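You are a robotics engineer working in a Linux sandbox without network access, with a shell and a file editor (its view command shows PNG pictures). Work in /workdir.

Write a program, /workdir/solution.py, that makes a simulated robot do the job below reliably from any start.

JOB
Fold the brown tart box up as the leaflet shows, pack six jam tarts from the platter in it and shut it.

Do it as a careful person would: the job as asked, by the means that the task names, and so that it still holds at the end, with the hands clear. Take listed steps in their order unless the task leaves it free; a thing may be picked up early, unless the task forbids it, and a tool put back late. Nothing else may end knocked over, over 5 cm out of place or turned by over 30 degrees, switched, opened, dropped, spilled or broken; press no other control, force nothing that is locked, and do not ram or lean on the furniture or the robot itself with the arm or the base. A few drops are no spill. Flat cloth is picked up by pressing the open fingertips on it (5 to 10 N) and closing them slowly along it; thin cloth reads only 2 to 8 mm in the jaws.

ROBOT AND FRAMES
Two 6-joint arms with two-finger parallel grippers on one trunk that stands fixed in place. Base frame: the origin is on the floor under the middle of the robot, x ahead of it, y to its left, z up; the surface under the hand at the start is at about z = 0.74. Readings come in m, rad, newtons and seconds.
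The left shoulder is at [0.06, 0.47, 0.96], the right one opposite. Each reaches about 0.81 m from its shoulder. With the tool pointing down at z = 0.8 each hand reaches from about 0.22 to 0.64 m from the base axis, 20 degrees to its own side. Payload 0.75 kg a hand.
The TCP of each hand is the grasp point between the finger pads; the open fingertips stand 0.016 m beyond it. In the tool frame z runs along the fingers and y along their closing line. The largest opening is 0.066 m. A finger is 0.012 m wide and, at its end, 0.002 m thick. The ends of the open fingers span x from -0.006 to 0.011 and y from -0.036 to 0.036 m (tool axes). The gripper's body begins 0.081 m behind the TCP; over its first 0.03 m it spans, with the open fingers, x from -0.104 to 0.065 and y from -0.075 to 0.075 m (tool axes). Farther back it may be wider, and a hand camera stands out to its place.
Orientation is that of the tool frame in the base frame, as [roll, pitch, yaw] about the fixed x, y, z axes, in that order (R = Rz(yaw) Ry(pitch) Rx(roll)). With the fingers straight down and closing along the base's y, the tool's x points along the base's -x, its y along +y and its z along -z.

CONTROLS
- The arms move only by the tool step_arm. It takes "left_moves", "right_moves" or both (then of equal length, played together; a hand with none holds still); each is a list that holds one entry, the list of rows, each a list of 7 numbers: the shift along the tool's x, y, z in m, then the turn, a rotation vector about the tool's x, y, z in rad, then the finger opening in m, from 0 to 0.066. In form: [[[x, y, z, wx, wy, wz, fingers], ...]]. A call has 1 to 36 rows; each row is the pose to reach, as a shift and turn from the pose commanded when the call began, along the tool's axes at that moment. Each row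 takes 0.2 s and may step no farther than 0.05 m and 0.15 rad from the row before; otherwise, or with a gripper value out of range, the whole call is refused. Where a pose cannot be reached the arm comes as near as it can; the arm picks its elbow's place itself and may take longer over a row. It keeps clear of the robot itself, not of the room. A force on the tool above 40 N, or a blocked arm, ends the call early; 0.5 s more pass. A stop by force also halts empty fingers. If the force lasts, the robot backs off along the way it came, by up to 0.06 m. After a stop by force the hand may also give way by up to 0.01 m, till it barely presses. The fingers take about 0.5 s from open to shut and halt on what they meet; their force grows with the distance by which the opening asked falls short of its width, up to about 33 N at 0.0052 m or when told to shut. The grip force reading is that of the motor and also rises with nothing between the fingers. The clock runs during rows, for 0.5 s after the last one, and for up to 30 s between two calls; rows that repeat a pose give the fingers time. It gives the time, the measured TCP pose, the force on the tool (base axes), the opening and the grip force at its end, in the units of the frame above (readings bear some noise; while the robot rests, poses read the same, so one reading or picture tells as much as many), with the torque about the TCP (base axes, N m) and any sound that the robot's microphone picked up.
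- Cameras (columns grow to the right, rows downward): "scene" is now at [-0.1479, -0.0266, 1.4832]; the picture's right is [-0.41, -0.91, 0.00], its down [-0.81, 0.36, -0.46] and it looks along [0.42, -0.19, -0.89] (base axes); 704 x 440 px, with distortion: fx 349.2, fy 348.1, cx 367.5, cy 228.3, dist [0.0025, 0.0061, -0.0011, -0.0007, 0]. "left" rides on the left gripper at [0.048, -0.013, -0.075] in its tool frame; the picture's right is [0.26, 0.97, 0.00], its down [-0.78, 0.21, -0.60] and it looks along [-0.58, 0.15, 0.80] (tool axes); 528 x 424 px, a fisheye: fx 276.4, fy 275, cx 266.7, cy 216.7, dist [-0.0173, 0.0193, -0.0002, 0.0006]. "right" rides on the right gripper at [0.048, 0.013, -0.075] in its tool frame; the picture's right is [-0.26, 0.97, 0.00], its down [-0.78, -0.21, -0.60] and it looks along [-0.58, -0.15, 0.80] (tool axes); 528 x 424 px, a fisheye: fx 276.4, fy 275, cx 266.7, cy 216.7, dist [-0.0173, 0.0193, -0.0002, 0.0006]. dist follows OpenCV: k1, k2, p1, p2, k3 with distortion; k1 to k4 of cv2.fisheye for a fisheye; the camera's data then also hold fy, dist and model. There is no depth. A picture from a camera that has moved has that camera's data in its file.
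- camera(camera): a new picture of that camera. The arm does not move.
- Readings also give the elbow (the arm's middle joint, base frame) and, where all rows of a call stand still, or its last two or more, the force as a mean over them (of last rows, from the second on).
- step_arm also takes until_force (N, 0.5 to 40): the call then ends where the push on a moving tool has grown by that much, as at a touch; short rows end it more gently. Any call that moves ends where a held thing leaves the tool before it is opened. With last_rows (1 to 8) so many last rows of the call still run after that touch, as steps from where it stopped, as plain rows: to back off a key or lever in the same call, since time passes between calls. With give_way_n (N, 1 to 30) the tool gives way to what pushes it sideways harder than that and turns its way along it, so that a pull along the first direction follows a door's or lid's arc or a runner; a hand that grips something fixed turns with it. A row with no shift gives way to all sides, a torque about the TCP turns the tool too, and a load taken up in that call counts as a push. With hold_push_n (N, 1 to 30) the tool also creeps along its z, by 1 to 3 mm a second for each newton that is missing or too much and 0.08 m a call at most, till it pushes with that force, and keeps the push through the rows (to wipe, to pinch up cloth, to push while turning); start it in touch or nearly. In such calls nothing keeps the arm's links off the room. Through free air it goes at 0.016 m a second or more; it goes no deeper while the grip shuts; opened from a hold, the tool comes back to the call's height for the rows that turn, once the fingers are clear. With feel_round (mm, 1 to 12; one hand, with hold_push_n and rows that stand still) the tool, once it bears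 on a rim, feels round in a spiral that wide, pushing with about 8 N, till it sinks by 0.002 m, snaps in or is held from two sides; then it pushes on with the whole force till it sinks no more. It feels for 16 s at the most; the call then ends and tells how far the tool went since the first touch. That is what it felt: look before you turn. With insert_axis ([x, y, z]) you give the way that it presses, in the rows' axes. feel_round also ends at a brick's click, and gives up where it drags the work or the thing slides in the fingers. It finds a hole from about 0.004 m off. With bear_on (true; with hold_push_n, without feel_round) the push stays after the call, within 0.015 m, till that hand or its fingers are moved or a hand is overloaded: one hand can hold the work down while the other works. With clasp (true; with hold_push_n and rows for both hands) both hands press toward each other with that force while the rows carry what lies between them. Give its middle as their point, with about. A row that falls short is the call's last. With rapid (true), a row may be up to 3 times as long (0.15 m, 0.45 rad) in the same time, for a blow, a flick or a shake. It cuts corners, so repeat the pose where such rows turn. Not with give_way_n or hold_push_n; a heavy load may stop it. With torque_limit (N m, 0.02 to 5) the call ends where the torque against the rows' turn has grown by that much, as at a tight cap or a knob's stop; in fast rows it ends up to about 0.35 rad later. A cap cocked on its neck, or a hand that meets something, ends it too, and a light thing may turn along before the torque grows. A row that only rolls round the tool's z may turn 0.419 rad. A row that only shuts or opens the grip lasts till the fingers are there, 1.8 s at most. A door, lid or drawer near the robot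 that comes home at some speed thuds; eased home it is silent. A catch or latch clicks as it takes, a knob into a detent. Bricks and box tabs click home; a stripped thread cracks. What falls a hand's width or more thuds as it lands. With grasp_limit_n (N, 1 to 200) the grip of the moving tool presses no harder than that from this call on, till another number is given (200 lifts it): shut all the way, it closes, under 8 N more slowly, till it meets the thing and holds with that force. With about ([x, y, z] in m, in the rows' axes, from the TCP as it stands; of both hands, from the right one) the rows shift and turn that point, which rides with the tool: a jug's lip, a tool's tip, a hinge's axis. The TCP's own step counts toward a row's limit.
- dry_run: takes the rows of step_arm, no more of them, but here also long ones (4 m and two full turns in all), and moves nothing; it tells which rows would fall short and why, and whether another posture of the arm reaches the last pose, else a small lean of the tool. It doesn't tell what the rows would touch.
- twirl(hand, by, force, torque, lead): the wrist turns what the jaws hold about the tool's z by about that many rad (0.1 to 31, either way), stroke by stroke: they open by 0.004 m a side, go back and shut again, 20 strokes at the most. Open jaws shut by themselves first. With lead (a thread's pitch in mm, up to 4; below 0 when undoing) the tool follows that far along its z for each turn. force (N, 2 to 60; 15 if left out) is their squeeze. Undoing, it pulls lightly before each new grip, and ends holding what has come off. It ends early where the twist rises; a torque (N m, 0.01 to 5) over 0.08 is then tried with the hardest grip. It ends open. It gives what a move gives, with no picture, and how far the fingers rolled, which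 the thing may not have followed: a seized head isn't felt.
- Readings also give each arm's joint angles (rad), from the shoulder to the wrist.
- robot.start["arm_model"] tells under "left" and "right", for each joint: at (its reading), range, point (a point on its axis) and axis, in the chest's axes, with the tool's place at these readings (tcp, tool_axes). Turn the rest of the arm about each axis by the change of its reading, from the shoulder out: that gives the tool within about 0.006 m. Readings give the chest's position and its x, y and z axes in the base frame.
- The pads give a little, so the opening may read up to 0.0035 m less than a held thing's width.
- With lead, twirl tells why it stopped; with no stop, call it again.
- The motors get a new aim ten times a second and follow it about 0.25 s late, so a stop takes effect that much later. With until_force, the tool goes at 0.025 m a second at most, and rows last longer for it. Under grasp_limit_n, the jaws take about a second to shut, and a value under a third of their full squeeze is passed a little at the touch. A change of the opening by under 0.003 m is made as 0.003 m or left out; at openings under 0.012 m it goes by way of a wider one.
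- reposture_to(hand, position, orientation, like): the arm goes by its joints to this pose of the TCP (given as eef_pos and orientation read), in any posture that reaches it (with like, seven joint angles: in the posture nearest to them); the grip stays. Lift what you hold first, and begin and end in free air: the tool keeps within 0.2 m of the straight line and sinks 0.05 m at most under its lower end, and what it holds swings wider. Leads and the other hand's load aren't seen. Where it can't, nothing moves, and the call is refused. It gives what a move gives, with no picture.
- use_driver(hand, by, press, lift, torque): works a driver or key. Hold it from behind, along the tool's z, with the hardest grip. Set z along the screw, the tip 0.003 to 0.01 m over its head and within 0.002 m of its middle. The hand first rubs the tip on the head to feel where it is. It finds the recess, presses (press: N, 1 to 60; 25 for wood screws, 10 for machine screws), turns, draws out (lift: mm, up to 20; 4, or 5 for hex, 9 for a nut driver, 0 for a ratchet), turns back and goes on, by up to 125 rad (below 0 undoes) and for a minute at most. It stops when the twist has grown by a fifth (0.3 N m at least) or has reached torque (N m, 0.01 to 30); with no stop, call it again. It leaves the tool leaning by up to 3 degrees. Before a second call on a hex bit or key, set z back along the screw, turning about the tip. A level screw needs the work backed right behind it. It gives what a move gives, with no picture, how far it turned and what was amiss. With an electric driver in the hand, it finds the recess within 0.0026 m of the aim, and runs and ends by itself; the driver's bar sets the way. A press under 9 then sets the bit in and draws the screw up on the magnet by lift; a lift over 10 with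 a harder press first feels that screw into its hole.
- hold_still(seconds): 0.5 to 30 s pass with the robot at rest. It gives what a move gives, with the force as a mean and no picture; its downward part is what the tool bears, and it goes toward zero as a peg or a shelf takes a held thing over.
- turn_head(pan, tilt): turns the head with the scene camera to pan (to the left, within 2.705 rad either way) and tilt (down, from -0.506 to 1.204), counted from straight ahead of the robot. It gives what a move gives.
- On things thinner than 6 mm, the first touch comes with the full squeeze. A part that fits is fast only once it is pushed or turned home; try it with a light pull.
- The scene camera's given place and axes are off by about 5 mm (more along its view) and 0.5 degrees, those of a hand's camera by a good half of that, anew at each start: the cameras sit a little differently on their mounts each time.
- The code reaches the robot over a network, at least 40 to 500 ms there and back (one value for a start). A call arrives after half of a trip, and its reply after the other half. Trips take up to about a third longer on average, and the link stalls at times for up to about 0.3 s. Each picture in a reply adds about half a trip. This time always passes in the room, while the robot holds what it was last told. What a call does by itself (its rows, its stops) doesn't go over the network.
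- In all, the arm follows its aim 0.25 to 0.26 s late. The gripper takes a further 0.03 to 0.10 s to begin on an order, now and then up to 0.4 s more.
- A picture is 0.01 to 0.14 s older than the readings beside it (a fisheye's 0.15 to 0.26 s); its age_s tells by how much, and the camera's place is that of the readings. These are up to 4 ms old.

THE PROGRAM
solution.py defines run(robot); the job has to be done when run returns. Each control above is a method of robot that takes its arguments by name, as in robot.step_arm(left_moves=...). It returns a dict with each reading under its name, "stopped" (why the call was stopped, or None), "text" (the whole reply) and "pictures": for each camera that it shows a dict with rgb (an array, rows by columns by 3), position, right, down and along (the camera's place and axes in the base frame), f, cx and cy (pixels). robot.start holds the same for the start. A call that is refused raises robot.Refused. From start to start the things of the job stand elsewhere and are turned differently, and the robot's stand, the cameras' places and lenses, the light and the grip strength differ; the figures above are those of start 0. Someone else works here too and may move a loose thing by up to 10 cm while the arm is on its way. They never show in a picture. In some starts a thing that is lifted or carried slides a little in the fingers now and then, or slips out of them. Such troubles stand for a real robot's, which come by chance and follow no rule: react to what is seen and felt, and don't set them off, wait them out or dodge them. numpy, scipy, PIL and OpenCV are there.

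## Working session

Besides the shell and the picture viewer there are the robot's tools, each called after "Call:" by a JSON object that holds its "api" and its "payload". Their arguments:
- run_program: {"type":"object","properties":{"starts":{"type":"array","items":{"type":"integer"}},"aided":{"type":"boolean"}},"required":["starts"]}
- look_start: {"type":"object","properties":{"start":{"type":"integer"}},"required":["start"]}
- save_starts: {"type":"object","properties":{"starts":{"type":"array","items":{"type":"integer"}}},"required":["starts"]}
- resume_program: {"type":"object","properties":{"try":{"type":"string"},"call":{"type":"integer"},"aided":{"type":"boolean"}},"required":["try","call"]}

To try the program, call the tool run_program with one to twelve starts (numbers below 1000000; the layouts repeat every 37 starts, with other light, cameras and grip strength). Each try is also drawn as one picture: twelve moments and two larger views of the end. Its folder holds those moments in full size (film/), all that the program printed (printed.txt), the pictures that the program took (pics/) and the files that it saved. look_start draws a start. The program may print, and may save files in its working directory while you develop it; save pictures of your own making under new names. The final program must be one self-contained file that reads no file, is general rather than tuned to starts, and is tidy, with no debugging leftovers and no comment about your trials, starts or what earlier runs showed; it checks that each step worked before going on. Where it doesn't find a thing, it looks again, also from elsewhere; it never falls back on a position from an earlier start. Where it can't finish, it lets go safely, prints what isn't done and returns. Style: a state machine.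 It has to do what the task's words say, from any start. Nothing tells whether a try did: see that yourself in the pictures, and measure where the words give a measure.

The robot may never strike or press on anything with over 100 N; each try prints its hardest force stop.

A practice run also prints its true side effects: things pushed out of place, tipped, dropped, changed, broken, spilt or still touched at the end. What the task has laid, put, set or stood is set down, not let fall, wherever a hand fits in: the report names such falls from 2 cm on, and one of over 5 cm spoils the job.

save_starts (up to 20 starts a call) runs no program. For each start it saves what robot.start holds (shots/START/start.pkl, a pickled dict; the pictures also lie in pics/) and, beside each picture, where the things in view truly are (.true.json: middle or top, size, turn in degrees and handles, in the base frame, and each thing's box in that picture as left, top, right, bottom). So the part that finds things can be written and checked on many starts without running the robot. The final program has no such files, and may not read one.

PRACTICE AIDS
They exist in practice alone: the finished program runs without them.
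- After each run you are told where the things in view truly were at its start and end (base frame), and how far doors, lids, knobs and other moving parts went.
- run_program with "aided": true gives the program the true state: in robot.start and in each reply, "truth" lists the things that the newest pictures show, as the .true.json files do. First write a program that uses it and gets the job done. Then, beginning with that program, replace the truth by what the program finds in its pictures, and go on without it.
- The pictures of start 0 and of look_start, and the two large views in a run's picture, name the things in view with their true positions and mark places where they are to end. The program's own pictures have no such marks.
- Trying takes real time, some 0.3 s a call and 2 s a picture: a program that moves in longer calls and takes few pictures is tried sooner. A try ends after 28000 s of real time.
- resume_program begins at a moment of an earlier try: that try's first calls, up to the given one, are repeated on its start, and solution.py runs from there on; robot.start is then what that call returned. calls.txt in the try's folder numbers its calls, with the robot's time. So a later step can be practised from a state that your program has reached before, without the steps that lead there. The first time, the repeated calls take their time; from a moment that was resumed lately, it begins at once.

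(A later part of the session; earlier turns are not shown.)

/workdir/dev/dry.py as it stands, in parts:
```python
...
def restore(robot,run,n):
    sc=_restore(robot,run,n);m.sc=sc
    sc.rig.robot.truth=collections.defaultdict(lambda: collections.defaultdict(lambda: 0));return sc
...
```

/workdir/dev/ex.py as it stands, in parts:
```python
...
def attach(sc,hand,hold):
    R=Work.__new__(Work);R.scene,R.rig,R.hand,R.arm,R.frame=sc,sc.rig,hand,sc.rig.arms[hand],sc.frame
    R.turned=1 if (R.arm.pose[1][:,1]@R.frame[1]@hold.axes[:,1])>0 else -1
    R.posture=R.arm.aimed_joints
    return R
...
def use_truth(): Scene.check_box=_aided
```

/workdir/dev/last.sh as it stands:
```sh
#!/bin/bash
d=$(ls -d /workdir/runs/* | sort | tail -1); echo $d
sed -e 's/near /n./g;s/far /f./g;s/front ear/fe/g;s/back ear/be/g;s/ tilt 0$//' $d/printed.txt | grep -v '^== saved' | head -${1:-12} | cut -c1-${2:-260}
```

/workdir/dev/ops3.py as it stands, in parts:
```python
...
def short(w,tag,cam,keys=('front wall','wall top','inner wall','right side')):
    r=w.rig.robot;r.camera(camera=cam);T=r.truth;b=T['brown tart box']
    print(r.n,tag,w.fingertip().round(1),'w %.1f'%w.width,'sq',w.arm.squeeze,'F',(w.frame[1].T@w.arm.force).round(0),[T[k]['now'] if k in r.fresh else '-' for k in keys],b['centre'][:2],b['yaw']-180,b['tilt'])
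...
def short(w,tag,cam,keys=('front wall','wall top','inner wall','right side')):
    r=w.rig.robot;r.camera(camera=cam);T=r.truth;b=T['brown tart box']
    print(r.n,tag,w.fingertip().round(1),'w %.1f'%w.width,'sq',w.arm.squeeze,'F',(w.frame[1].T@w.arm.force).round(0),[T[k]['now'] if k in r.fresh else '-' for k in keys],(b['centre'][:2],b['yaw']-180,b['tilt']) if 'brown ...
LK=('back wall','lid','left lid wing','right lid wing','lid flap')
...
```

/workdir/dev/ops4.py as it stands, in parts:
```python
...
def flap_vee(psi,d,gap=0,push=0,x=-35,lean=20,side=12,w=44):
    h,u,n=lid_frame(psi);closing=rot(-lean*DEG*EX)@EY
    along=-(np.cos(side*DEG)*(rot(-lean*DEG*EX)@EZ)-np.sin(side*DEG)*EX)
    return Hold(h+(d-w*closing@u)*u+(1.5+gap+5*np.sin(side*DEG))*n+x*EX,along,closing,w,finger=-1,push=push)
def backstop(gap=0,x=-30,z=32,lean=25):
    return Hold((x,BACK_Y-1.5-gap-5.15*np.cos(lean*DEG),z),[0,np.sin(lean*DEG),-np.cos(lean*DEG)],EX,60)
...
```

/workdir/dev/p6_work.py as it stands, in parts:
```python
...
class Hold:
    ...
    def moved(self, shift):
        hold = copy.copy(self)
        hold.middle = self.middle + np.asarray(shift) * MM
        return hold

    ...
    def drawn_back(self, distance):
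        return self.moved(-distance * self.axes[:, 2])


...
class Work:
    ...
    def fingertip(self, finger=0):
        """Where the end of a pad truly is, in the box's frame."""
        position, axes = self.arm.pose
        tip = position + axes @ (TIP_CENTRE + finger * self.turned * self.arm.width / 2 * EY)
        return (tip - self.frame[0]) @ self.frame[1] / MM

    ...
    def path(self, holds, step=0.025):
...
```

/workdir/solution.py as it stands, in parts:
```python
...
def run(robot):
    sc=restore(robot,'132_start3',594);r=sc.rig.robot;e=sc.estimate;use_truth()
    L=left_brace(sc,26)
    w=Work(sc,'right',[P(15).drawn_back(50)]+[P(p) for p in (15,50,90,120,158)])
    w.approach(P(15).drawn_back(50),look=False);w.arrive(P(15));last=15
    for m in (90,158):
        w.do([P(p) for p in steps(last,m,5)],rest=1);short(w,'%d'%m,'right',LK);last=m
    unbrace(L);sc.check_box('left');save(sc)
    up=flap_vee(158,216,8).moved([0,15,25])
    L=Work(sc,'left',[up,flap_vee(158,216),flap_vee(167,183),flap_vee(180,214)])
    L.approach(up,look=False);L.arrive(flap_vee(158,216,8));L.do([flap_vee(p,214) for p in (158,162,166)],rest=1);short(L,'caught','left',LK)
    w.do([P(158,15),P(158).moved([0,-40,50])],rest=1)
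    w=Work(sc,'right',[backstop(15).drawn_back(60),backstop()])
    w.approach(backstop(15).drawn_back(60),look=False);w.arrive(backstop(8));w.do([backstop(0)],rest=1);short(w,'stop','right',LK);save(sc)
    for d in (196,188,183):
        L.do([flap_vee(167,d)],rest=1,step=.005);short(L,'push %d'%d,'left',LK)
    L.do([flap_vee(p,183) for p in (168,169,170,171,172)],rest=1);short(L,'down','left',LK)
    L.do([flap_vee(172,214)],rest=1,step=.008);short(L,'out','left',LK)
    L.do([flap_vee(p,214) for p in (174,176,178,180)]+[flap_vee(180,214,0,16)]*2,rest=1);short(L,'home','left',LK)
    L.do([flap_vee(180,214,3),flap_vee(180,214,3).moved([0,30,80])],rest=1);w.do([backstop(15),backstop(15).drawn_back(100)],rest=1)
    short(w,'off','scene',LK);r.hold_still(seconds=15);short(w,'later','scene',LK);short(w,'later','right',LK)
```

```bash
cd /workdir; sed -i "s/flap_vee(167,183),flap_vee(180,214)\])/flap_vee(167,214)])/" solution.py; python dev/dry.py | tail -14
```

```text
== saved  at call 604
608 caught [-35.   90.7  82.8] w 44.0 sq 0 F [0. 0. 0.] ['-', '-', '-', '-', '-'] 
613 stop [ -30.  -107.8   32. ] w 60.0 sq 0 F [0. 0. 0.] ['-', '-', '-', '-', '-'] 
== saved  at call 613
615 push 196 [-35.   73.5  75.6] w 44.0 sq 0 F [0. 0. 0.] ['-', '-', '-', '-', '-'] 
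617 push 188 [-35.   65.7  73.8] w 44.0 sq 0 F [0. 0. 0.] ['-', '-', '-', '-', '-'] 
619 push 183 [-35.   60.9  72.7] w 44.0 sq 0 F [0. 0. 0.] ['-', '-', '-', '-', '-'] 
621 down [-35.   61.5  59.9] w 44.0 sq 0 F [0. 0. 0.] ['-', '-', '-', '-', '-'] 
623 out [-35.   92.2  64.3] w 44.0 sq 0 F [0. 0. 0.] ['-', '-', '-', '-', '-'] 
625 home [-35.   91.7  39.9] w 44.0 sq 0 F [0. 0. 0.] ['-', '-', '-', '-', '-'] 
628 off [ -30.  -165.   122.6] w 60.0 sq 0 F [0. 0. 0.] ['-', '-', '-', '-', '-'] 
630 later [ -30.  -165.   122.6] w 60.0 sq 0 F [0. 0. 0.] ['-', '-', '-', '-', '-'] 
631 later [ -30.  -165.   122.6] w 60.0 sq 0 F [0. 0. 0.] ['-', '-', '-', '-', '-'] 
DRY OK, 49 s
```

Call:
{"api": "resume_program", "payload": {"try": "132_start3", "call": 594, "aided": true}}

```text
start 3: the program ran to its end; ended at 1014 s after 43 calls; force stops 0; side effects: none; picture: runs/133_start3/film.png
truly, at the start (base frame, m): brown tart box middle [0.439, -0.214, 0.742], turned 173.0 degrees; jam tart middle [0.573, 0.11, 0.761], turned 18.0 degrees; brown tart box inside top [0.438, -0.215, 0.743], turned 173.0 degrees; jam tart middle [0.577, 0.196, 0.761], turned 42.0 degrees; jam tart middle [0.566, 0.018, 0.761], turned 32.0 degrees; jam tart middle [0.491, 0.204, 0.761], turned 78.0 degrees; jam tart middle [0.486, 0.11, 0.761], turned 1.0 degrees; jam tart middle [0.483, 0.027, 0.761], turned 43.0 degrees; brown tart box front wall middle [0.454, -0.091, 0.742], turned to -0.1 degrees (shut 90.0, open 0.0); brown tart box right front ear middle [0.338, -0.074, 0.742], turned to 0.0 degrees (shut 90.0, open 0.0); brown tart box wall top middle [0.458, -0.067, 0.742], turned to -0.0 degrees (shut 90.0, open 0.0); brown tart box right side middle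 [0.321, -0.198, 0.742], turned to 0.0 degrees (shut 90.0, open 0.0); brown tart box inner wall middle [0.461, -0.042, 0.742], turned to -0.0 degrees (shut 90.0, open 0.0); brown tart box left front ear middle [0.572, -0.104, 0.742], turned to 0.0 degrees (shut 90.0, open 0.0); brown tart box left side middle [0.556, -0.229, 0.742], turned to 0.0 degrees (shut 90.0, open 0.0); platter middle [0.529, 0.111, 0.745], turned -3.0 degrees
truly, at the end (base frame, m): brown tart box middle [0.401, -0.175, 0.741], turned 173.0 degrees; jam tart middle [0.43, -0.233, 0.754], turned 72.0 degrees; brown tart box inside top [0.401, -0.177, 0.743], turned 173.0 degrees; jam tart middle [0.364, -0.23, 0.764], turned 68.0 degrees; jam tart middle [0.437, -0.183, 0.754], turned 1.0 degrees; jam tart middle [0.363, -0.176, 0.754], turned 39.0 degrees; jam tart middle [0.541, 0.063, 0.761], turned 59.0 degrees; jam tart middle [0.371, -0.12, 0.754], turned 16.0 degrees; brown tart box lid middle [0.386, -0.29, 0.87], turned to 49.2 degrees (shut 90.0, open 0.0); brown tart box wall top middle [0.413, -0.077, 0.785], turned to 90.6 degrees (shut 90.0, open 0.0); brown tart box front wall middle [0.413, -0.074, 0.763], turned to 89.3 degrees (shut 90.0, open 0.0); brown tart box inner wall middle [0.413, -0.081, 0.763], turned to 88.4 degrees (shut 90.0, open 0.0); brown tart box right front ear middle [0.344, -0.069, 0.763], turned to 89.5 degrees (shut 90.0, open 0.0); brown tart box right lid wing middle [0.297, -0.261, 0.87], turned to 90.3 degrees (shut 90.0, open 0.0); brown tart box lid flap middle [0.39, -0.259, 0.97], turned to 65.9 degrees (shut 90.0, open 0.0); brown tart box back wall middle [0.386, -0.29, 0.758], turned to 49.4 degrees (shut 90.0, open 0.0)
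truly, parts that move: brown tart box front wall turns from 90 (shut) to 0 (open) degrees: -0.1 at the start, -0.1 to 89.4 on the way, 89.3 at the end; brown tart box right front ear turns from 90 (shut) to 0 (open) degrees: 0 at the start, 0 to 89.6 on the way, 89.5 at the end; brown tart box wall top turns from 90 (shut) to 0 (open) degrees: -0 at the start, -0 to 90.7 on the way, 90.6 at the end; brown tart box right side turns from 90 (shut) to 0 (open) degrees: 0 at the start, 0 to 89.2 on the way, 89.2 at the end; brown tart box inner wall turns from 90 (shut) to 0 (open) degrees: -0 at the start, -0 to 88.4 on the way, 88.4 at the end; brown tart box left front ear turns from 90 (shut) to 0 (open) degrees: 0 at the start, 0 to 0 on the way, 0 at the end; brown tart box left side turns from 90 (shut) to 0 (open) degrees: 0 at the start, 0 to 89.3 on the way, 89.3 at the end; brown tart box right back ear turns from 90 (shut) to 0 (open) degrees: 89.9 at the start, 88.7 to 90 on the way, 88.7 at the end
597 946s brace in [-53.   96.9  49.3] w 63.8 sq 0.1 F [-2.  2. 18.] 
[10.8 97.1 49. ]
605 90 [   0.4 -107.   212.4] w 24.3 sq 0.1 F [-2. -1. -0.] [83.7, 8.1, 92.9, 90.7, 65.5] ([0.406, -0.196], -6.0, 0)
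607 158 [40.8 20.1 96.8] w 24.3 sq 0.1 F [-3. -3.  1.] ['-', 68.0, 92.9, 90.7, 65.5] ([0.406, -0.196], -6.0, 0)
   aided 610 lid=68.1 far wing=92.9 flap=65.5 far side=89.3 top=90.7 inner=88.4 front=89.3 near wing=90.7 back=90.6 near side=89.2 box=[0.406, -0.196] -6.0 tilt 0
== saved  at call 610
614 caught [-35.1  91.1  82.9] w 43.7 sq 0.2 F [ 0. -0.  2.] [90.6, 76.7, 92.9, 90.7, 65.5] ([0.406, -0.196], -6.0, 0)
619 stop [ -29.6 -107.4   31.3] w 60.2 sq 0.2 F [-2. -2.  2.] [90.6, 77.3, 92.9, 90.7, 65.5] ([0.406, -0.196], -6.0, 0)
== saved  at call 619
621 push 196 [-33.5  76.4  75.7] w 43.7 sq 0.5 F [-5.  9.  1.] [90.2, 78.3, 92.9, 90.7, 66.3] ([0.406, -0.196], -6.0, 0)
623 push 188 [-31.1  70.3  73.7] w 44.0 sq 0.4 F [-6.  8.  0.] [89.4, 79.5, 92.8, 90.7, 79.6] ([0.406, -0.196], -6.0, 0)
625 push 183 [-28.6  67.5  72.3] w 44.0 sq 0.3 F [-4. 11.  1.] [87.7, 81.5, 92.8, 90.7, 85.2] ([0.408, -0.196], -7.0, 0)
627 down [-28.   65.8  70.4] w 44.2 sq 1.9 F [-1.  6. 11.] [86.0, 83.6, 92.8, 90.7, 85.8] ([0.408, -0.196], -7.0, 0)
629 out [-36.8  88.9  70.3] w 44.0 sq 1.0 F [ 4. -7.  0.] [87.9, 82.2, 92.8, 90.6, 73.8] ([0.401, -0.179], -7.0, 0)
631 home [-31.9  84.1  68.5] w 44.5 sq 2.3 F [-4.  6. 26.] [86.0, 84.4, 92.6, 90.4, 70.2] ([0.404, -0.184], -7.0, 0)
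634 off [ -30.5 -163.6  123.8] w 60.2 sq 0.1 F [-0.  0. -3.] [82.5, 66.4, 92.4, 90.3, 65.9] ([0.401, -0.175], -7.0, 0)
636 later [ -30.5 -163.6  123.8] w 60.2 sq 0.1 F [-0.  0. -3.] [49.4, 49.2, '-', 90.3, 65.9] ([0.401, -0.175], -7.0, 0)
637 later [ -30.5 -163.6  123.8] w 60.2 sq 0.1 F [-0.  0. -3.] [49.4, 49.2, '-', 90.3, 65.9] ([0.401, -0.175], -7.0, 0)
```

```bash
cd /workdir; dev/last.sh 12
```

```text
/workdir/runs/133_start3
597 946s brace in [-53.   96.9  49.3] w 63.8 sq 0.1 F [-2.  2. 18.] 
[10.8 97.1 49. ]
605 90 [   0.4 -107.   212.4] w 24.3 sq 0.1 F [-2. -1. -0.] [83.7, 8.1, 92.9, 90.7, 65.5] ([0.406, -0.196], -6.0, 0)
607 158 [40.8 20.1 96.8] w 24.3 sq 0.1 F [-3. -3.  1.] ['-', 68.0, 92.9, 90.7, 65.5] ([0.406, -0.196], -6.0, 0)
   aided 610 lid=68.1 f.wing=92.9 flap=65.5 f.side=89.3 top=90.7 inner=88.4 front=89.3 n.wing=90.7 back=90.6 n.side=89.2 box=[0.406, -0.196] -6.0
614 caught [-35.1  91.1  82.9] w 43.7 sq 0.2 F [ 0. -0.  2.] [90.6, 76.7, 92.9, 90.7, 65.5] ([0.406, -0.196], -6.0, 0)
619 stop [ -29.6 -107.4   31.3] w 60.2 sq 0.2 F [-2. -2.  2.] [90.6, 77.3, 92.9, 90.7, 65.5] ([0.406, -0.196], -6.0, 0)
621 push 196 [-33.5  76.4  75.7] w 43.7 sq 0.5 F [-5.  9.  1.] [90.2, 78.3, 92.9, 90.7, 66.3] ([0.406, -0.196], -6.0, 0)
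623 push 188 [-31.1  70.3  73.7] w 44.0 sq 0.4 F [-6.  8.  0.] [89.4, 79.5, 92.8, 90.7, 79.6] ([0.406, -0.196], -6.0, 0)
625 push 183 [-28.6  67.5  72.3] w 44.0 sq 0.3 F [-4. 11.  1.] [87.7, 81.5, 92.8, 90.7, 85.2] ([0.408, -0.196], -7.0, 0)
627 down [-28.   65.8  70.4] w 44.2 sq 1.9 F [-1.  6. 11.] [86.0, 83.6, 92.8, 90.7, 85.8] ([0.408, -0.196], -7.0, 0)
629 out [-36.8  88.9  70.3] w 44.0 sq 1.0 F [ 4. -7.  0.] [87.9, 82.2, 92.8, 90.6, 73.8] ([0.401, -0.179], -7.0, 0)
```

```bash
cd /workdir; cat > solution.py <<'E'
import sys;sys.path.insert(0,'/workdir/dev')
from ops4 import *
def run(robot):
    sc=restore(robot,'133_start3',619);r=sc.rig.robot;e=sc.estimate;use_truth()
    L=attach(sc,'left',flap_vee(166,214));w=attach(sc,'right',backstop())
    off=np.zeros(3)
    for d in (195,186,181,178,178):
        H=flap_vee(165,d);L.do([H.moved(off)],rest=1,step=.005);short(L,'push %d'%d,'left',LK);print(off.round(1),w.fingertip().round(1))
        off+=.9*(H.middle/MM-L.fingertip())*[1,1,0]
    L.do([flap_vee(p,178).moved(off) for p in (166,167,168,169,170,171)],rest=1);short(L,'down','left',LK)
    L.do([flap_vee(171,208)],rest=1,step=.008);short(L,'out','left',LK)
    L.do([flap_vee(p,208) for p in (174,176,178,180)]+[flap_vee(180,208,0,16)]*2,rest=1);short(L,'home','left',LK)
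    L.do([flap_vee(180,208,3),flap_vee(180,208,3).moved([0,30,80])],rest=1);w.do([backstop(15),backstop(15).drawn_back(100)],rest=1)
    short(w,'off','scene',LK);r.hold_still(seconds=15);short(w,'later','scene',LK);short(w,'later','right',LK)
E
python dev/dry.py | tail -3
```

```text
640 later [ -30.  -165.   122.6] w 60.0 sq 0 F [0. 0. 0.] ['-', '-', '-', '-', '-'] 
641 later [ -30.  -165.   122.6] w 60.0 sq 0 F [0. 0. 0.] ['-', '-', '-', '-', '-'] 
DRY OK, 16 s
```

Call:
{"api": "resume_program", "payload": {"try": "133_start3", "call": 619, "aided": true}}

```text
start 3: the program ran to its end; ended at 1018 s after 22 calls; force stops 0; side effects: none; picture: runs/134_start3/film.png
truly, at the start (base frame, m): brown tart box middle [0.439, -0.214, 0.742], turned 173.0 degrees; jam tart middle [0.573, 0.11, 0.761], turned 18.0 degrees; brown tart box inside top [0.438, -0.215, 0.743], turned 173.0 degrees; jam tart middle [0.577, 0.196, 0.761], turned 42.0 degrees; jam tart middle [0.566, 0.018, 0.761], turned 32.0 degrees; jam tart middle [0.491, 0.204, 0.761], turned 78.0 degrees; jam tart middle [0.486, 0.11, 0.761], turned 1.0 degrees; jam tart middle [0.483, 0.027, 0.761], turned 43.0 degrees; brown tart box front wall middle [0.454, -0.091, 0.742], turned to -0.1 degrees (shut 90.0, open 0.0); brown tart box right front ear middle [0.338, -0.074, 0.742], turned to 0.0 degrees (shut 90.0, open 0.0); brown tart box wall top middle [0.458, -0.067, 0.742], turned to -0.0 degrees (shut 90.0, open 0.0); brown tart box right side middle [0.321, -0.198, 0.742], turned to 0.0 degrees (shut 90.0, open 0.0); brown tart box inner wall middle [0.461, -0.042, 0.742], turned to -0.0 degrees (shut 90.0, open 0.0); brown tart box left front ear middle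 [0.572, -0.104, 0.742], turned to 0.0 degrees (shut 90.0, open 0.0); brown tart box left side middle [0.556, -0.229, 0.742], turned to 0.0 degrees (shut 90.0, open 0.0); platter middle [0.529, 0.111, 0.745], turned -3.0 degrees
truly, at the end (base frame, m): brown tart box middle [0.4, -0.19, 0.741], turned 174.0 degrees; brown tart box inside top [0.4, -0.192, 0.743], turned 174.0 degrees; jam tart middle [0.541, 0.063, 0.761], turned 59.0 degrees; brown tart box lid flap middle [0.409, -0.101, 0.789], turned to 89.1 degrees (shut 90.0, open 0.0); brown tart box wall top middle [0.41, -0.092, 0.785], turned to 90.7 degrees (shut 90.0, open 0.0); brown tart box front wall middle [0.411, -0.089, 0.763], turned to 89.3 degrees (shut 90.0, open 0.0); brown tart box inner wall middle [0.41, -0.096, 0.763], turned to 88.4 degrees (shut 90.0, open 0.0); brown tart box right front ear middle [0.341, -0.085, 0.763], turned to 89.5 degrees (shut 90.0, open 0.0); brown tart box back wall middle [0.389, -0.293, 0.763], turned to 86.5 degrees (shut 90.0, open 0.0); brown tart box right back ear middle [0.317, -0.281, 0.763], turned to 89.3 degrees (shut 90.0, open 0.0); brown tart box lid middle [0.399, -0.198, 0.795], turned to 87.1 degrees (shut 90.0, open 0.0); brown tart box right lid wing middle [0.308, -0.184, 0.779], turned to 89.4 degrees (shut 90.0, open 0.0); brown tart box right side middle [0.304, -0.18, 0.763], turned to 89.2 degrees (shut 90.0, open 0.0); brown tart box left lid wing middle [0.49, -0.204, 0.779], turned to 91.4 degrees (shut 90.0, open 0.0); brown tart box left side middle [0.496, -0.201, 0.763], turned to 89.3 degrees (shut 90.0, open 0.0); platter middle [0.53, 0.117, 0.745], turned -4.0 degrees
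truly, parts that move: brown tart box front wall turns from 90 (shut) to 0 (open) degrees: -0.1 at the start, -0.1 to 89.3 on the way, 89.3 at the end; brown tart box right front ear turns from 90 (shut) to 0 (open) degrees: 0 at the start, 0 to 89.5 on the way, 89.5 at the end; brown tart box wall top turns from 90 (shut) to 0 (open) degrees: -0 at the start, -0 to 90.7 on the way, 90.7 at the end; brown tart box right side turns from 90 (shut) to 0 (open) degrees: 0 at the start, 0 to 89.2 on the way, 89.2 at the end; brown tart box inner wall turns from 90 (shut) to 0 (open) degrees: -0 at the start, -0 to 88.4 on the way, 88.4 at the end; brown tart box left front ear turns from 90 (shut) to 0 (open) degrees: 0 at the start, 0 to 0 on the way, 0 at the end; brown tart box left side turns from 90 (shut) to 0 (open) degrees: 0 at the start, 0 to 89.3 on the way, 89.3 at the end; brown tart box lid flap turns from 90 (shut) to 0 (open) degrees: 65.5 at the start, 65.5 to 110.4 on the way, 89.1 at the end
621 push 195 [-33.3  74.8  80.5] w 44.0 sq 0.7 F [-6.  8.  2.] [90.0, 76.8, '-', '-', 69.4] ([0.406, -0.196], -6.0, 0)
[0. 0. 0.] [ -29.3 -107.1   31.6]
623 push 186 [-30.9  66.9  78. ] w 44.0 sq 1.7 F [-5. 10.  1.] [88.6, 78.5, '-', '-', 88.0] ([0.406, -0.196], -6.0, 0)
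[-1.5 -2.6  0. ] [ -29.1 -107.2   31.5]
625 push 181 [-30.3  60.8  76.4] w 44.0 sq 1.0 F [-4. 10.  1.] [86.4, 80.8, '-', '-', 100.0] ([0.407, -0.196], -7.0, 0)
[-5.2 -5.9  0. ] [ -28.9 -107.9   31.3]
627 push 178 [-30.1  58.6  76. ] w 44.2 sq 1.7 F [-4. 10.  0.] [86.4, 80.9, '-', '-', 105.5] ([0.407, -0.196], -7.0, 0)
[-9.5 -8.   0. ] [ -28.8 -107.8   31.2]
629 push 178 [-31.6  58.3  71.8] w 44.0 sq 1.9 F [ 5. -2.  3.] [85.9, 82.7, '-', '-', 107.8] ([0.406, -0.195], -7.0, 0)
[-13.9 -10.8   0. ] [ -28.6 -108.    31.2]
631 down [-32.4  58.   62. ] w 44.0 sq 1.0 F [1. 5. 4.] [86.3, 86.0, '-', '-', 110.3] ([0.405, -0.196], -7.0, 0)
633 out [-38.8  83.   69.3] w 43.7 sq 0.5 F [ 4. -8. -2.] [86.2, '-', '-', '-', 88.9] ([0.4, -0.19], -6.0, 0)
635 home [-37.   85.   38.8] w 44.5 sq 2.5 F [0. 0. 7.] [87.9, '-', '-', '-', 86.5] ([0.4, -0.191], -6.0, 0)
638 off [ -29.6 -164.8  123. ] w 60.2 sq 0.1 F [-1.  0. -2.] [86.5, 87.1, 91.4, 89.4, 89.1] ([0.4, -0.19], -6.0, 0)
640 later [ -29.6 -164.8  123. ] w 60.2 sq 0.1 F [-1.  0. -2.] [86.5, 87.1, 91.4, 89.4, 89.1] ([0.4, -0.19], -6.0, 0)
641 later [ -29.6 -164.8  123. ] w 60.2 sq 0.1 F [-1.  0. -2.] [86.5, 87.1, 91.4, 89.4, 89.1] ([0.4, -0.19], -6.0, 0)
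```

```bash
cd /workdir
cat dev/p3_vision.py
```

```text
# ---------------------------------------------------------------- pictures

class Picture:
    """One picture with its lens, and the maps that edges are looked for in."""

    def __init__(self, camera, data, joints=None, tool=None):
        self.camera, self.joints, self.data, self.tool = camera, joints, data, tool
        self.rgb = np.asarray(data["rgb"])
        self.focal = np.array([data["f"], data["fy"]])
        self.centre = np.array([data["cx"], data["cy"]])
        self.dist = np.asarray(data["dist"], float)
        self.fisheye = data["model"] == "fisheye"
        self.eye = np.asarray(data["position"], float)
        u, _, vt = np.linalg.svd(np.column_stack([data["right"], data["down"], data["along"]]))
        self.axes = u @ vt
        if tool is None:
            self.mount = (self.eye, self.axes)
        else:
            self.mount = (tool[1].T @ (self.eye - tool[0]), tool[1].T @ self.axes)
        smooth = cv2.GaussianBlur(self.rgb.astype(np.float32), (0, 0), 0.7) + 6
        self.light = np.log(smooth[..., :2].mean(2))
        self.warmth = np.log(smooth[..., 0] / smooth[..., 1])
        dark = (smooth.max(2) < 0.42 * np.percentile(smooth.max(2), 85)).astype(np.uint8)
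        dark = cv2.morphologyEx(dark, cv2.MORPH_OPEN, np.ones((5, 5), np.uint8))
        self.clear = 1.0 - cv2.dilate(dark, np.ones((5, 5), np.uint8))

    def project(self, points):
        c = (np.asarray(points, float) - self.eye) @ self.axes
        d = self.dist
        if self.fisheye:
            r = np.hypot(c[..., 0], c[..., 1]) + 1e-12
            angle = np.minimum(np.arctan2(r, c[..., 2]), 1.6)
            a2 = angle ** 2
            xy = c[..., :2] * (angle * (1 + a2 * (d[0] + a2 * (d[1] + a2 * (d[2] + a2 * d[3])))) / r)[..., None]
        else:
            x, y = np.moveaxis(c[..., :2] / np.maximum(c[..., 2:], 1e-3), -1, 0)
            r2 = x * x + y * y
            k = 1 + r2 * (d[0] + r2 * (d[1] + r2 * d[4]))
            xy = np.stack([x * k + 2 * d[2] * x * y + d[3] * (r2 + 2 * x * x),
                           y * k + d[2] * (r2 + 2 * y * y) + 2 * d[3] * x * y], -1)
        return xy * self.focal + self.centre

    def rays(self, pixels):
        matrix = np.array([[self.focal[0], 0, self.centre[0]], [0, self.focal[1], self.centre[1]], [0, 0, 1]])
        undistort = cv2.fisheye.undistortPoints if self.fisheye else cv2.undistortPoints
        flat = undistort(np.asarray(pixels, float).reshape(-1, 1, 2), matrix, self.dist).reshape(-1, 2)
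        return unit(np.c_[flat, np.ones(len(flat))] @ self.axes.T)

    def plan_view(self, layer, xs, ys, z):
        """A map of the picture as seen from straight above; rows follow xs, columns ys."""
        grid = np.stack([*np.meshgrid(xs, ys, indexing="ij"), np.full((len(xs), len(ys)), z)], -1)
        pixels = self.project(grid).astype(np.float32)
        return cv2.remap(layer, pixels[..., 0], pixels[..., 1], cv2.INTER_LINEAR)


def read_map(layer, pixels):
    return map_coordinates(layer, [pixels[..., 1], pixels[..., 0]], order=1, cval=0.0)


def find_flat_blank(picture):
    """Place and turn of the flat blank, by matching its outline; and how well it matches."""
    step = 4 * MM
    xs, ys = np.arange(-0.1, 1.1, step), np.arange(-1.1, 0.8, step)
    seen = picture.plan_view(picture.clear.astype(np.float32), xs, ys, TABLE_Z) > 0.99
    warmth = picture.plan_view(picture.warmth, xs, ys, TABLE_Z)
    light = picture.plan_view(picture.light, xs, ys, TABLE_Z)
    bench = seen & ((xs > 0.25) & (xs < 0.65))[:, None] & (abs(ys + 0.15) < 0.55)
    table_warmth = np.percentile(warmth[bench], 25)
    table = seen & (warmth < table_warmth + 0.12)
    card = seen & (abs(warmth - table_warmth - 0.32) < 0.17) & (light > np.median(light[table & bench]) - 0.25)
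    evidence = (card.astype(np.float32) - table)
    best, size = (-np.inf, None, None), 104
    for yaw in np.arange(-180, 180, 3) * DEG:
        shape = np.zeros((2 * size + 1, 2 * size + 1), np.uint8)
        for panel in PANELS.values():
            corners = (panel.outline @ rot_z(yaw)[:2, :2].T / step + size)[:, ::-1]
            cv2.fillPoly(shape, [np.round(corners * 8).astype(np.int32)], 1, shift=3)
        pattern = 2.0 * shape - cv2.dilate(shape, np.ones((11, 11), np.uint8))
        score = cv2.filter2D(evidence, -1, (pattern / abs(pattern).sum()).astype(np.float32),
                             borderType=cv2.BORDER_CONSTANT)
        i, j = np.unravel_index(score.argmax(), score.shape)
        if score[i, j] > best[0]:
            best = (float(score[i, j]), np.array([xs[i], ys[j]]), yaw)
    return best


# ---------------------------------------------------------------- the estimate

SCENE = slice(0, 6)
OFFSETS = {"left": slice(6, 12), "right": slice(20, 26)}
FLEX = {"left": slice(12, 14), "right": slice(26, 28)}
MOUNT = {"left": slice(14, 20), "right": slice(28, 34)}
BOX = slice(34, 40)
ANGLE = {name: 40 + i for i, name in enumerate(FOLDS)}
STATES = 40 + len(FOLDS)
# The outline of a finger's end as the hand's camera sees it: tool x and z, in the plane of its pad.
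FINGER_BESIDE_CAMERA = np.array([(19.2, -11.5), (9.3, 16.2), (-1.0, 16.3), (-2.4, 2.8)]) * MM
FINGER_ACROSS = np.array([(14.6, -1.3), (9.3, 16.2), (-1.0, 16.3), (-3.7, 4.1)]) * MM


class Estimate:
    """A Kalman filter over the cameras' and joints' errors, the box's pose and its folds."""

    def __init__(self):
        self.x = np.zeros(STATES)
        spread = np.full(STATES, 1e-4)
        spread[SCENE] = [6 * MM] * 3 + [0.6 * DEG] * 3
        for hand in HANDS:
            spread[OFFSETS[hand]] = np.array([1.5, 1, 1, 4, 2, 2]) * DEG
            spread[FLEX[hand]] = 0.05 * DEG
            self.x[FLEX[hand]] = np.array([0.01, -0.12]) * DEG
            spread[MOUNT[hand]] = [2.5 * MM] * 3 + [0.3 * DEG] * 3
        self.cov = np.diag(spread ** 2)
        self.x[BOX][2] = TABLE_Z + HALF_CARD

    # -- the arms and cameras

    def joint_error(self, hand, q):
        error = self.x[OFFSETS[hand]].copy()
        error[1:3] += self.x[FLEX[hand]] * gravity_torque(hand, q)[1:3]
        return error

    def true_joints(self, hand, reading):
        return reading + self.joint_error(hand, reading)

    def reading_for(self, hand, q):
        return q - self.joint_error(hand, q - self.x[OFFSETS[hand]])

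    def place_camera(self, picture, jitter=np.zeros(6)):
        """Sets the picture's true pose; returns how its shift and turn follow the states."""
        follow = np.zeros((6, STATES))
        eye, axes = picture.mount
        if picture.camera == "scene":
            eye, axes = eye + self.x[SCENE][:3], rot(self.x[SCENE][3:]) @ axes
            follow[:, SCENE] = np.eye(6)
        else:
            hand = picture.camera
            tcp, tool, points, joint_axes = chain(hand, self.true_joints(hand, picture.joints))
            mount = self.x[MOUNT[hand]]
            eye, axes = tcp + tool @ (eye + mount[:3]), tool @ rot(mount[3:]) @ axes
            jacobian = np.r_[cross(joint_axes, eye - points).T, joint_axes.T]
            follow[:, OFFSETS[hand]] = jacobian
            follow[:, FLEX[hand]] = (jacobian * gravity_torque(hand, picture.joints))[:, 1:3]
            follow[:, MOUNT[hand]] = np.kron(np.eye(2), tool)
        picture.eye, picture.axes = eye + jitter[:3], rot(jitter[3:]) @ axes
        return follow

    def fit_fingers(self, picture, width):
        """Learns how a hand's camera sits from where it sees the fingertips."""
        hand, mount = picture.camera, MOUNT[picture.camera]
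        found = 0
        for side, outline in ((-SIDE[hand], FINGER_BESIDE_CAMERA), (SIDE[hand], FINGER_ACROSS)):
            corners = np.insert(outline, 1, side * width / 2, axis=1)

            def seen(error):
                picture.eye, picture.axes = picture.mount[0] + error[:3], rot(error[3:]) @ picture.mount[1]
                return picture.project(corners)

            pixels = seen(self.x[mount])
            along = np.linspace(0.1, 0.9, 9)[:, None]
            points = np.concatenate([a + (b - a) * along for a, b in zip(pixels, pixels[1:])])
            normals = np.repeat(unit(np.diff(pixels, axis=0))[:, ::-1] * [1, -1], len(along), axis=0)
            normals *= np.sign(((points - (pixels[0] + pixels[3]) / 2) * normals).sum(1))[:, None]
            shift, score = np.zeros(2), 0
            for reach, step, layer, most in ((28, 1, picture.light, 0.7), (1.5, 0.15, np.exp(picture.light), 255)):
                grid = shift + np.array(list(itertools.product(np.arange(-reach, reach + step / 2, step), repeat=2)))
                spots = points + grid[:, None]
                scores = np.clip(read_map(layer, spots + step ** 0.2 * 1.4 * normals)
                                 - read_map(layer, spots - step ** 0.2 * 1.4 * normals), 0, most).mean(1)
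                shift, score = grid[scores.argmax()], score or scores.max()
            if score < 0.55:
                continue
            jacobian = np.zeros((2, STATES))
            jacobian[:, mount] = np.column_stack([(seen(self.x[mount] + 1e-5 * e) - pixels)[1:3].mean(0) / 1e-5
                                                  for e in np.eye(6)])
            gain = self.cov @ jacobian.T @ np.linalg.inv(jacobian @ self.cov @ jacobian.T + 0.7 ** 2 * np.eye(2))
            self.x += gain @ shift
            self.cov -= gain @ jacobian @ self.cov
            found += 1
        self.place_camera(picture)
        return found

    # -- the box

    @property
    def origin(self):
        return self.x[BOX][:3].copy()

    @property
    def yaw(self):
        return self.x[BOX][5]

    @property
    def axes(self):
        return rot([*self.x[BOX][3:5], 0]) @ rot_z(self.yaw)

    def angle(self, fold):
        return self.x[ANGLE[fold]]

    def poses(self, **angles):
        return panel_poses(self.origin, self.axes, {name: self.angle(name) for name in FOLDS})

    def forget(self, index, value, spread):
        self.x[index] = value
        self.cov[index, :] = self.cov[:, index] = 0
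        self.cov[index, index] = spread ** 2

    def put_box(self, xy, yaw, spread, turn_spread):
        for k, value, s in ((0, xy[0], spread), (1, xy[1], spread), (5, yaw, turn_spread)):
            self.forget(BOX.start + k, value, s)

    def loosen_box(self, shift, turn):
        for k, s in ((0, shift), (1, shift), (5, turn)):
            self.cov[BOX.start + k, BOX.start + k] += s * s

    # -- fitting the model to a picture

    def visible_edges(self, picture):
        """The model's cut-edge points that the picture should show."""
        poses = self.poses()
        turn = np.array([poses[name][0] for name in NAMES])[EDGE_PANEL]
        shift = np.array([poses[name][1] for name in NAMES])[EDGE_PANEL]
        points = np.einsum("nij,nj->ni", turn, EDGE_POINT) + shift
        outward = np.einsum("nij,nj->ni", turn, EDGE_NORMAL)
        face = turn[:, :, 2] * np.sign(((picture.eye - points) * turn[:, :, 2]).sum(1))[:, None]
        points = points + face * HALF_CARD
        distance = np.linalg.norm(points - picture.eye, axis=1)
        pixels = picture.project(points)
        normal = unit(picture.project(points + cross(outward, face) * MM) - pixels)[:, ::-1] * [1, -1]
        scale = ((picture.project(points + outward * MM) - pixels) * normal).sum(1)
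        normal *= np.sign(scale)[:, None]
        rim = ((picture.project(points - 2 * face * HALF_CARD) - pixels) * normal).sum(1)
        seen = (read_map(picture.clear, pixels) > 0.99) & (abs(scale) > 0.15 * picture.focal[0] * MM / distance)
        seen &= first_hit(poses, picture.eye, unit(points - picture.eye))[0] > distance - 2 * MM
        index = np.flatnonzero(seen)
        beyond = picture.rays(pixels[index] + normal[index] * (np.maximum(rim[index], 0) + 3)[:, None]) \
            if len(index) else np.zeros((0, 3))
        behind = first_hit(poses, picture.eye, beyond)[1]
        return dict(index=index, points=points[index], pixels=pixels[index], normal=normal[index],
                    rim=rim[index], behind=behind, distance=distance[index])

    def edge_jacobian(self, picture, edges, follow):
        """How far each edge point moves along its normal, in pixels, per state and per jitter."""
        points, poses = edges["points"], self.poses()
        base = picture.project(points)
        slope = np.stack([((picture.project(points + 1e-5 * e) - base) * edges["normal"]).sum(1) / 1e-5
                          for e in np.eye(3)], 1)
        by_camera = -np.c_[slope, cross(points - picture.eye, slope)]
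        jacobian = by_camera @ follow
        jacobian[:, BOX] = np.c_[slope, cross(points - self.origin, slope)]
        for i, name in enumerate(NAMES):
            rows = EDGE_PANEL[edges["index"]] == i
            while name != "floor":
                (r, t), panel = poses[name], PANELS[name]
                jacobian[rows, ANGLE[name]] = cross(points[rows] - t - r @ panel.pivot, slope[rows]) @ r @ panel.axis
                name = panel.parent
        return np.c_[jacobian, by_camera]

    @staticmethod
    def edge_strength(picture, edges, offsets):
        """How much the picture looks like each edge point, at offsets along its normal."""
        normal = edges["normal"][:, None]
        pixels = edges["pixels"][:, None] + normal * offsets[..., None]

        def drop(layer, before, after):
            return read_map(layer, pixels - before * normal) - read_map(layer, pixels + after * normal)

        rim = np.clip(edges["rim"], 0, 12)[:, None, None]
        cooler = drop(picture.warmth, 1.2, 1.2 + rim)
        darker = drop(picture.light, 1.0, 1.0)
        over_table = np.where(edges["rim"][:, None] > 1.2, np.minimum(cooler, 0.8 * darker), cooler) / 0.2
        over_card = np.where(edges["rim"][:, None] > 0.8, darker, abs(darker)) / 0.3
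        strength = np.where(edges["behind"][:, None] < 0, over_table, over_card)
        clear = np.minimum(read_map(picture.clear, pixels - 2 * normal), read_map(picture.clear, pixels + 2 * normal))
        return np.maximum(strength, 0) * (clear > 0.99)

    def fit(self, picture, least=0.5, rounds=8):
        """Updates the estimate from a picture that shows at least that share of the model's edges."""
        jitter_spread = np.array([0.5 * MM] * 3 + [0.15 * DEG] * 3) * (0.3 if picture.camera == "scene" else 1)
        prior_x = np.r_[self.x, np.zeros(6)]
        prior = np.zeros((STATES + 6, STATES + 6))
        prior[:STATES, :STATES], prior[STATES:, STATES:] = self.cov, np.diag(jitter_spread ** 2)
        prior_information = np.linalg.inv(prior)
        x, cov, share = prior_x.copy(), prior, 0.0
        for k in range(rounds):
            follow = self.place_camera(picture, x[STATES:])
            edges = self.visible_edges(picture)
            if len(edges["index"]) < 12:
                break
            jacobian = self.edge_jacobian(picture, edges, follow)
            expected = np.sqrt(((jacobian @ prior) * jacobian).sum(1))
            window = np.clip(np.minimum(2.5 * expected, 60) * 0.55 ** k, 2.5, None)
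            offsets = np.linspace(-1, 1, int(np.clip(4 * window.max(), 21, 161)))[None] * window[:, None]
            strength = self.edge_strength(picture, edges, offsets)
            best = (np.minimum(strength, 0.8) + 0.2 * strength - 0.3 * (offsets / window[:, None]) ** 2).argmax(1)
            rows = np.arange(len(best))
            found = (strength[rows, best] > 0.3) & (best > 0) & (best < offsets.shape[1] - 1)
            miss = offsets[rows, best]
            numbers = EDGE_NUMBER[edges["index"]]
            noise = np.hypot(0.3, 0.3 * MM * picture.focal[0] / edges["distance"])
            weight = found / noise ** 2 / np.maximum(1, np.bincount(numbers, found)[numbers] / 4)
            step = np.zeros(len(x))
            for _ in range(4):
                robust = weight / (1 + ((miss - jacobian @ step) / (0.35 * window)) ** 2) ** 2
                information = prior_information + jacobian.T @ (jacobian * robust[:, None])
                step = np.linalg.solve(information, jacobian.T @ (robust * miss) + prior_information @ (prior_x - x))
            x, cov = x + step, np.linalg.inv(information)
            self.x = x[:STATES].copy()
            picture.matched = found & (abs(miss - jacobian @ step) < 1.5)
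            picture.edges, share = edges, picture.matched.mean()
        if share < least:
            x, cov = prior_x, prior
        self.x = x[:STATES].copy()
        self.cov = (cov[:STATES, :STATES] + cov[:STATES, :STATES].T) / 2
        self.place_camera(picture, x[STATES:])
        return share
```

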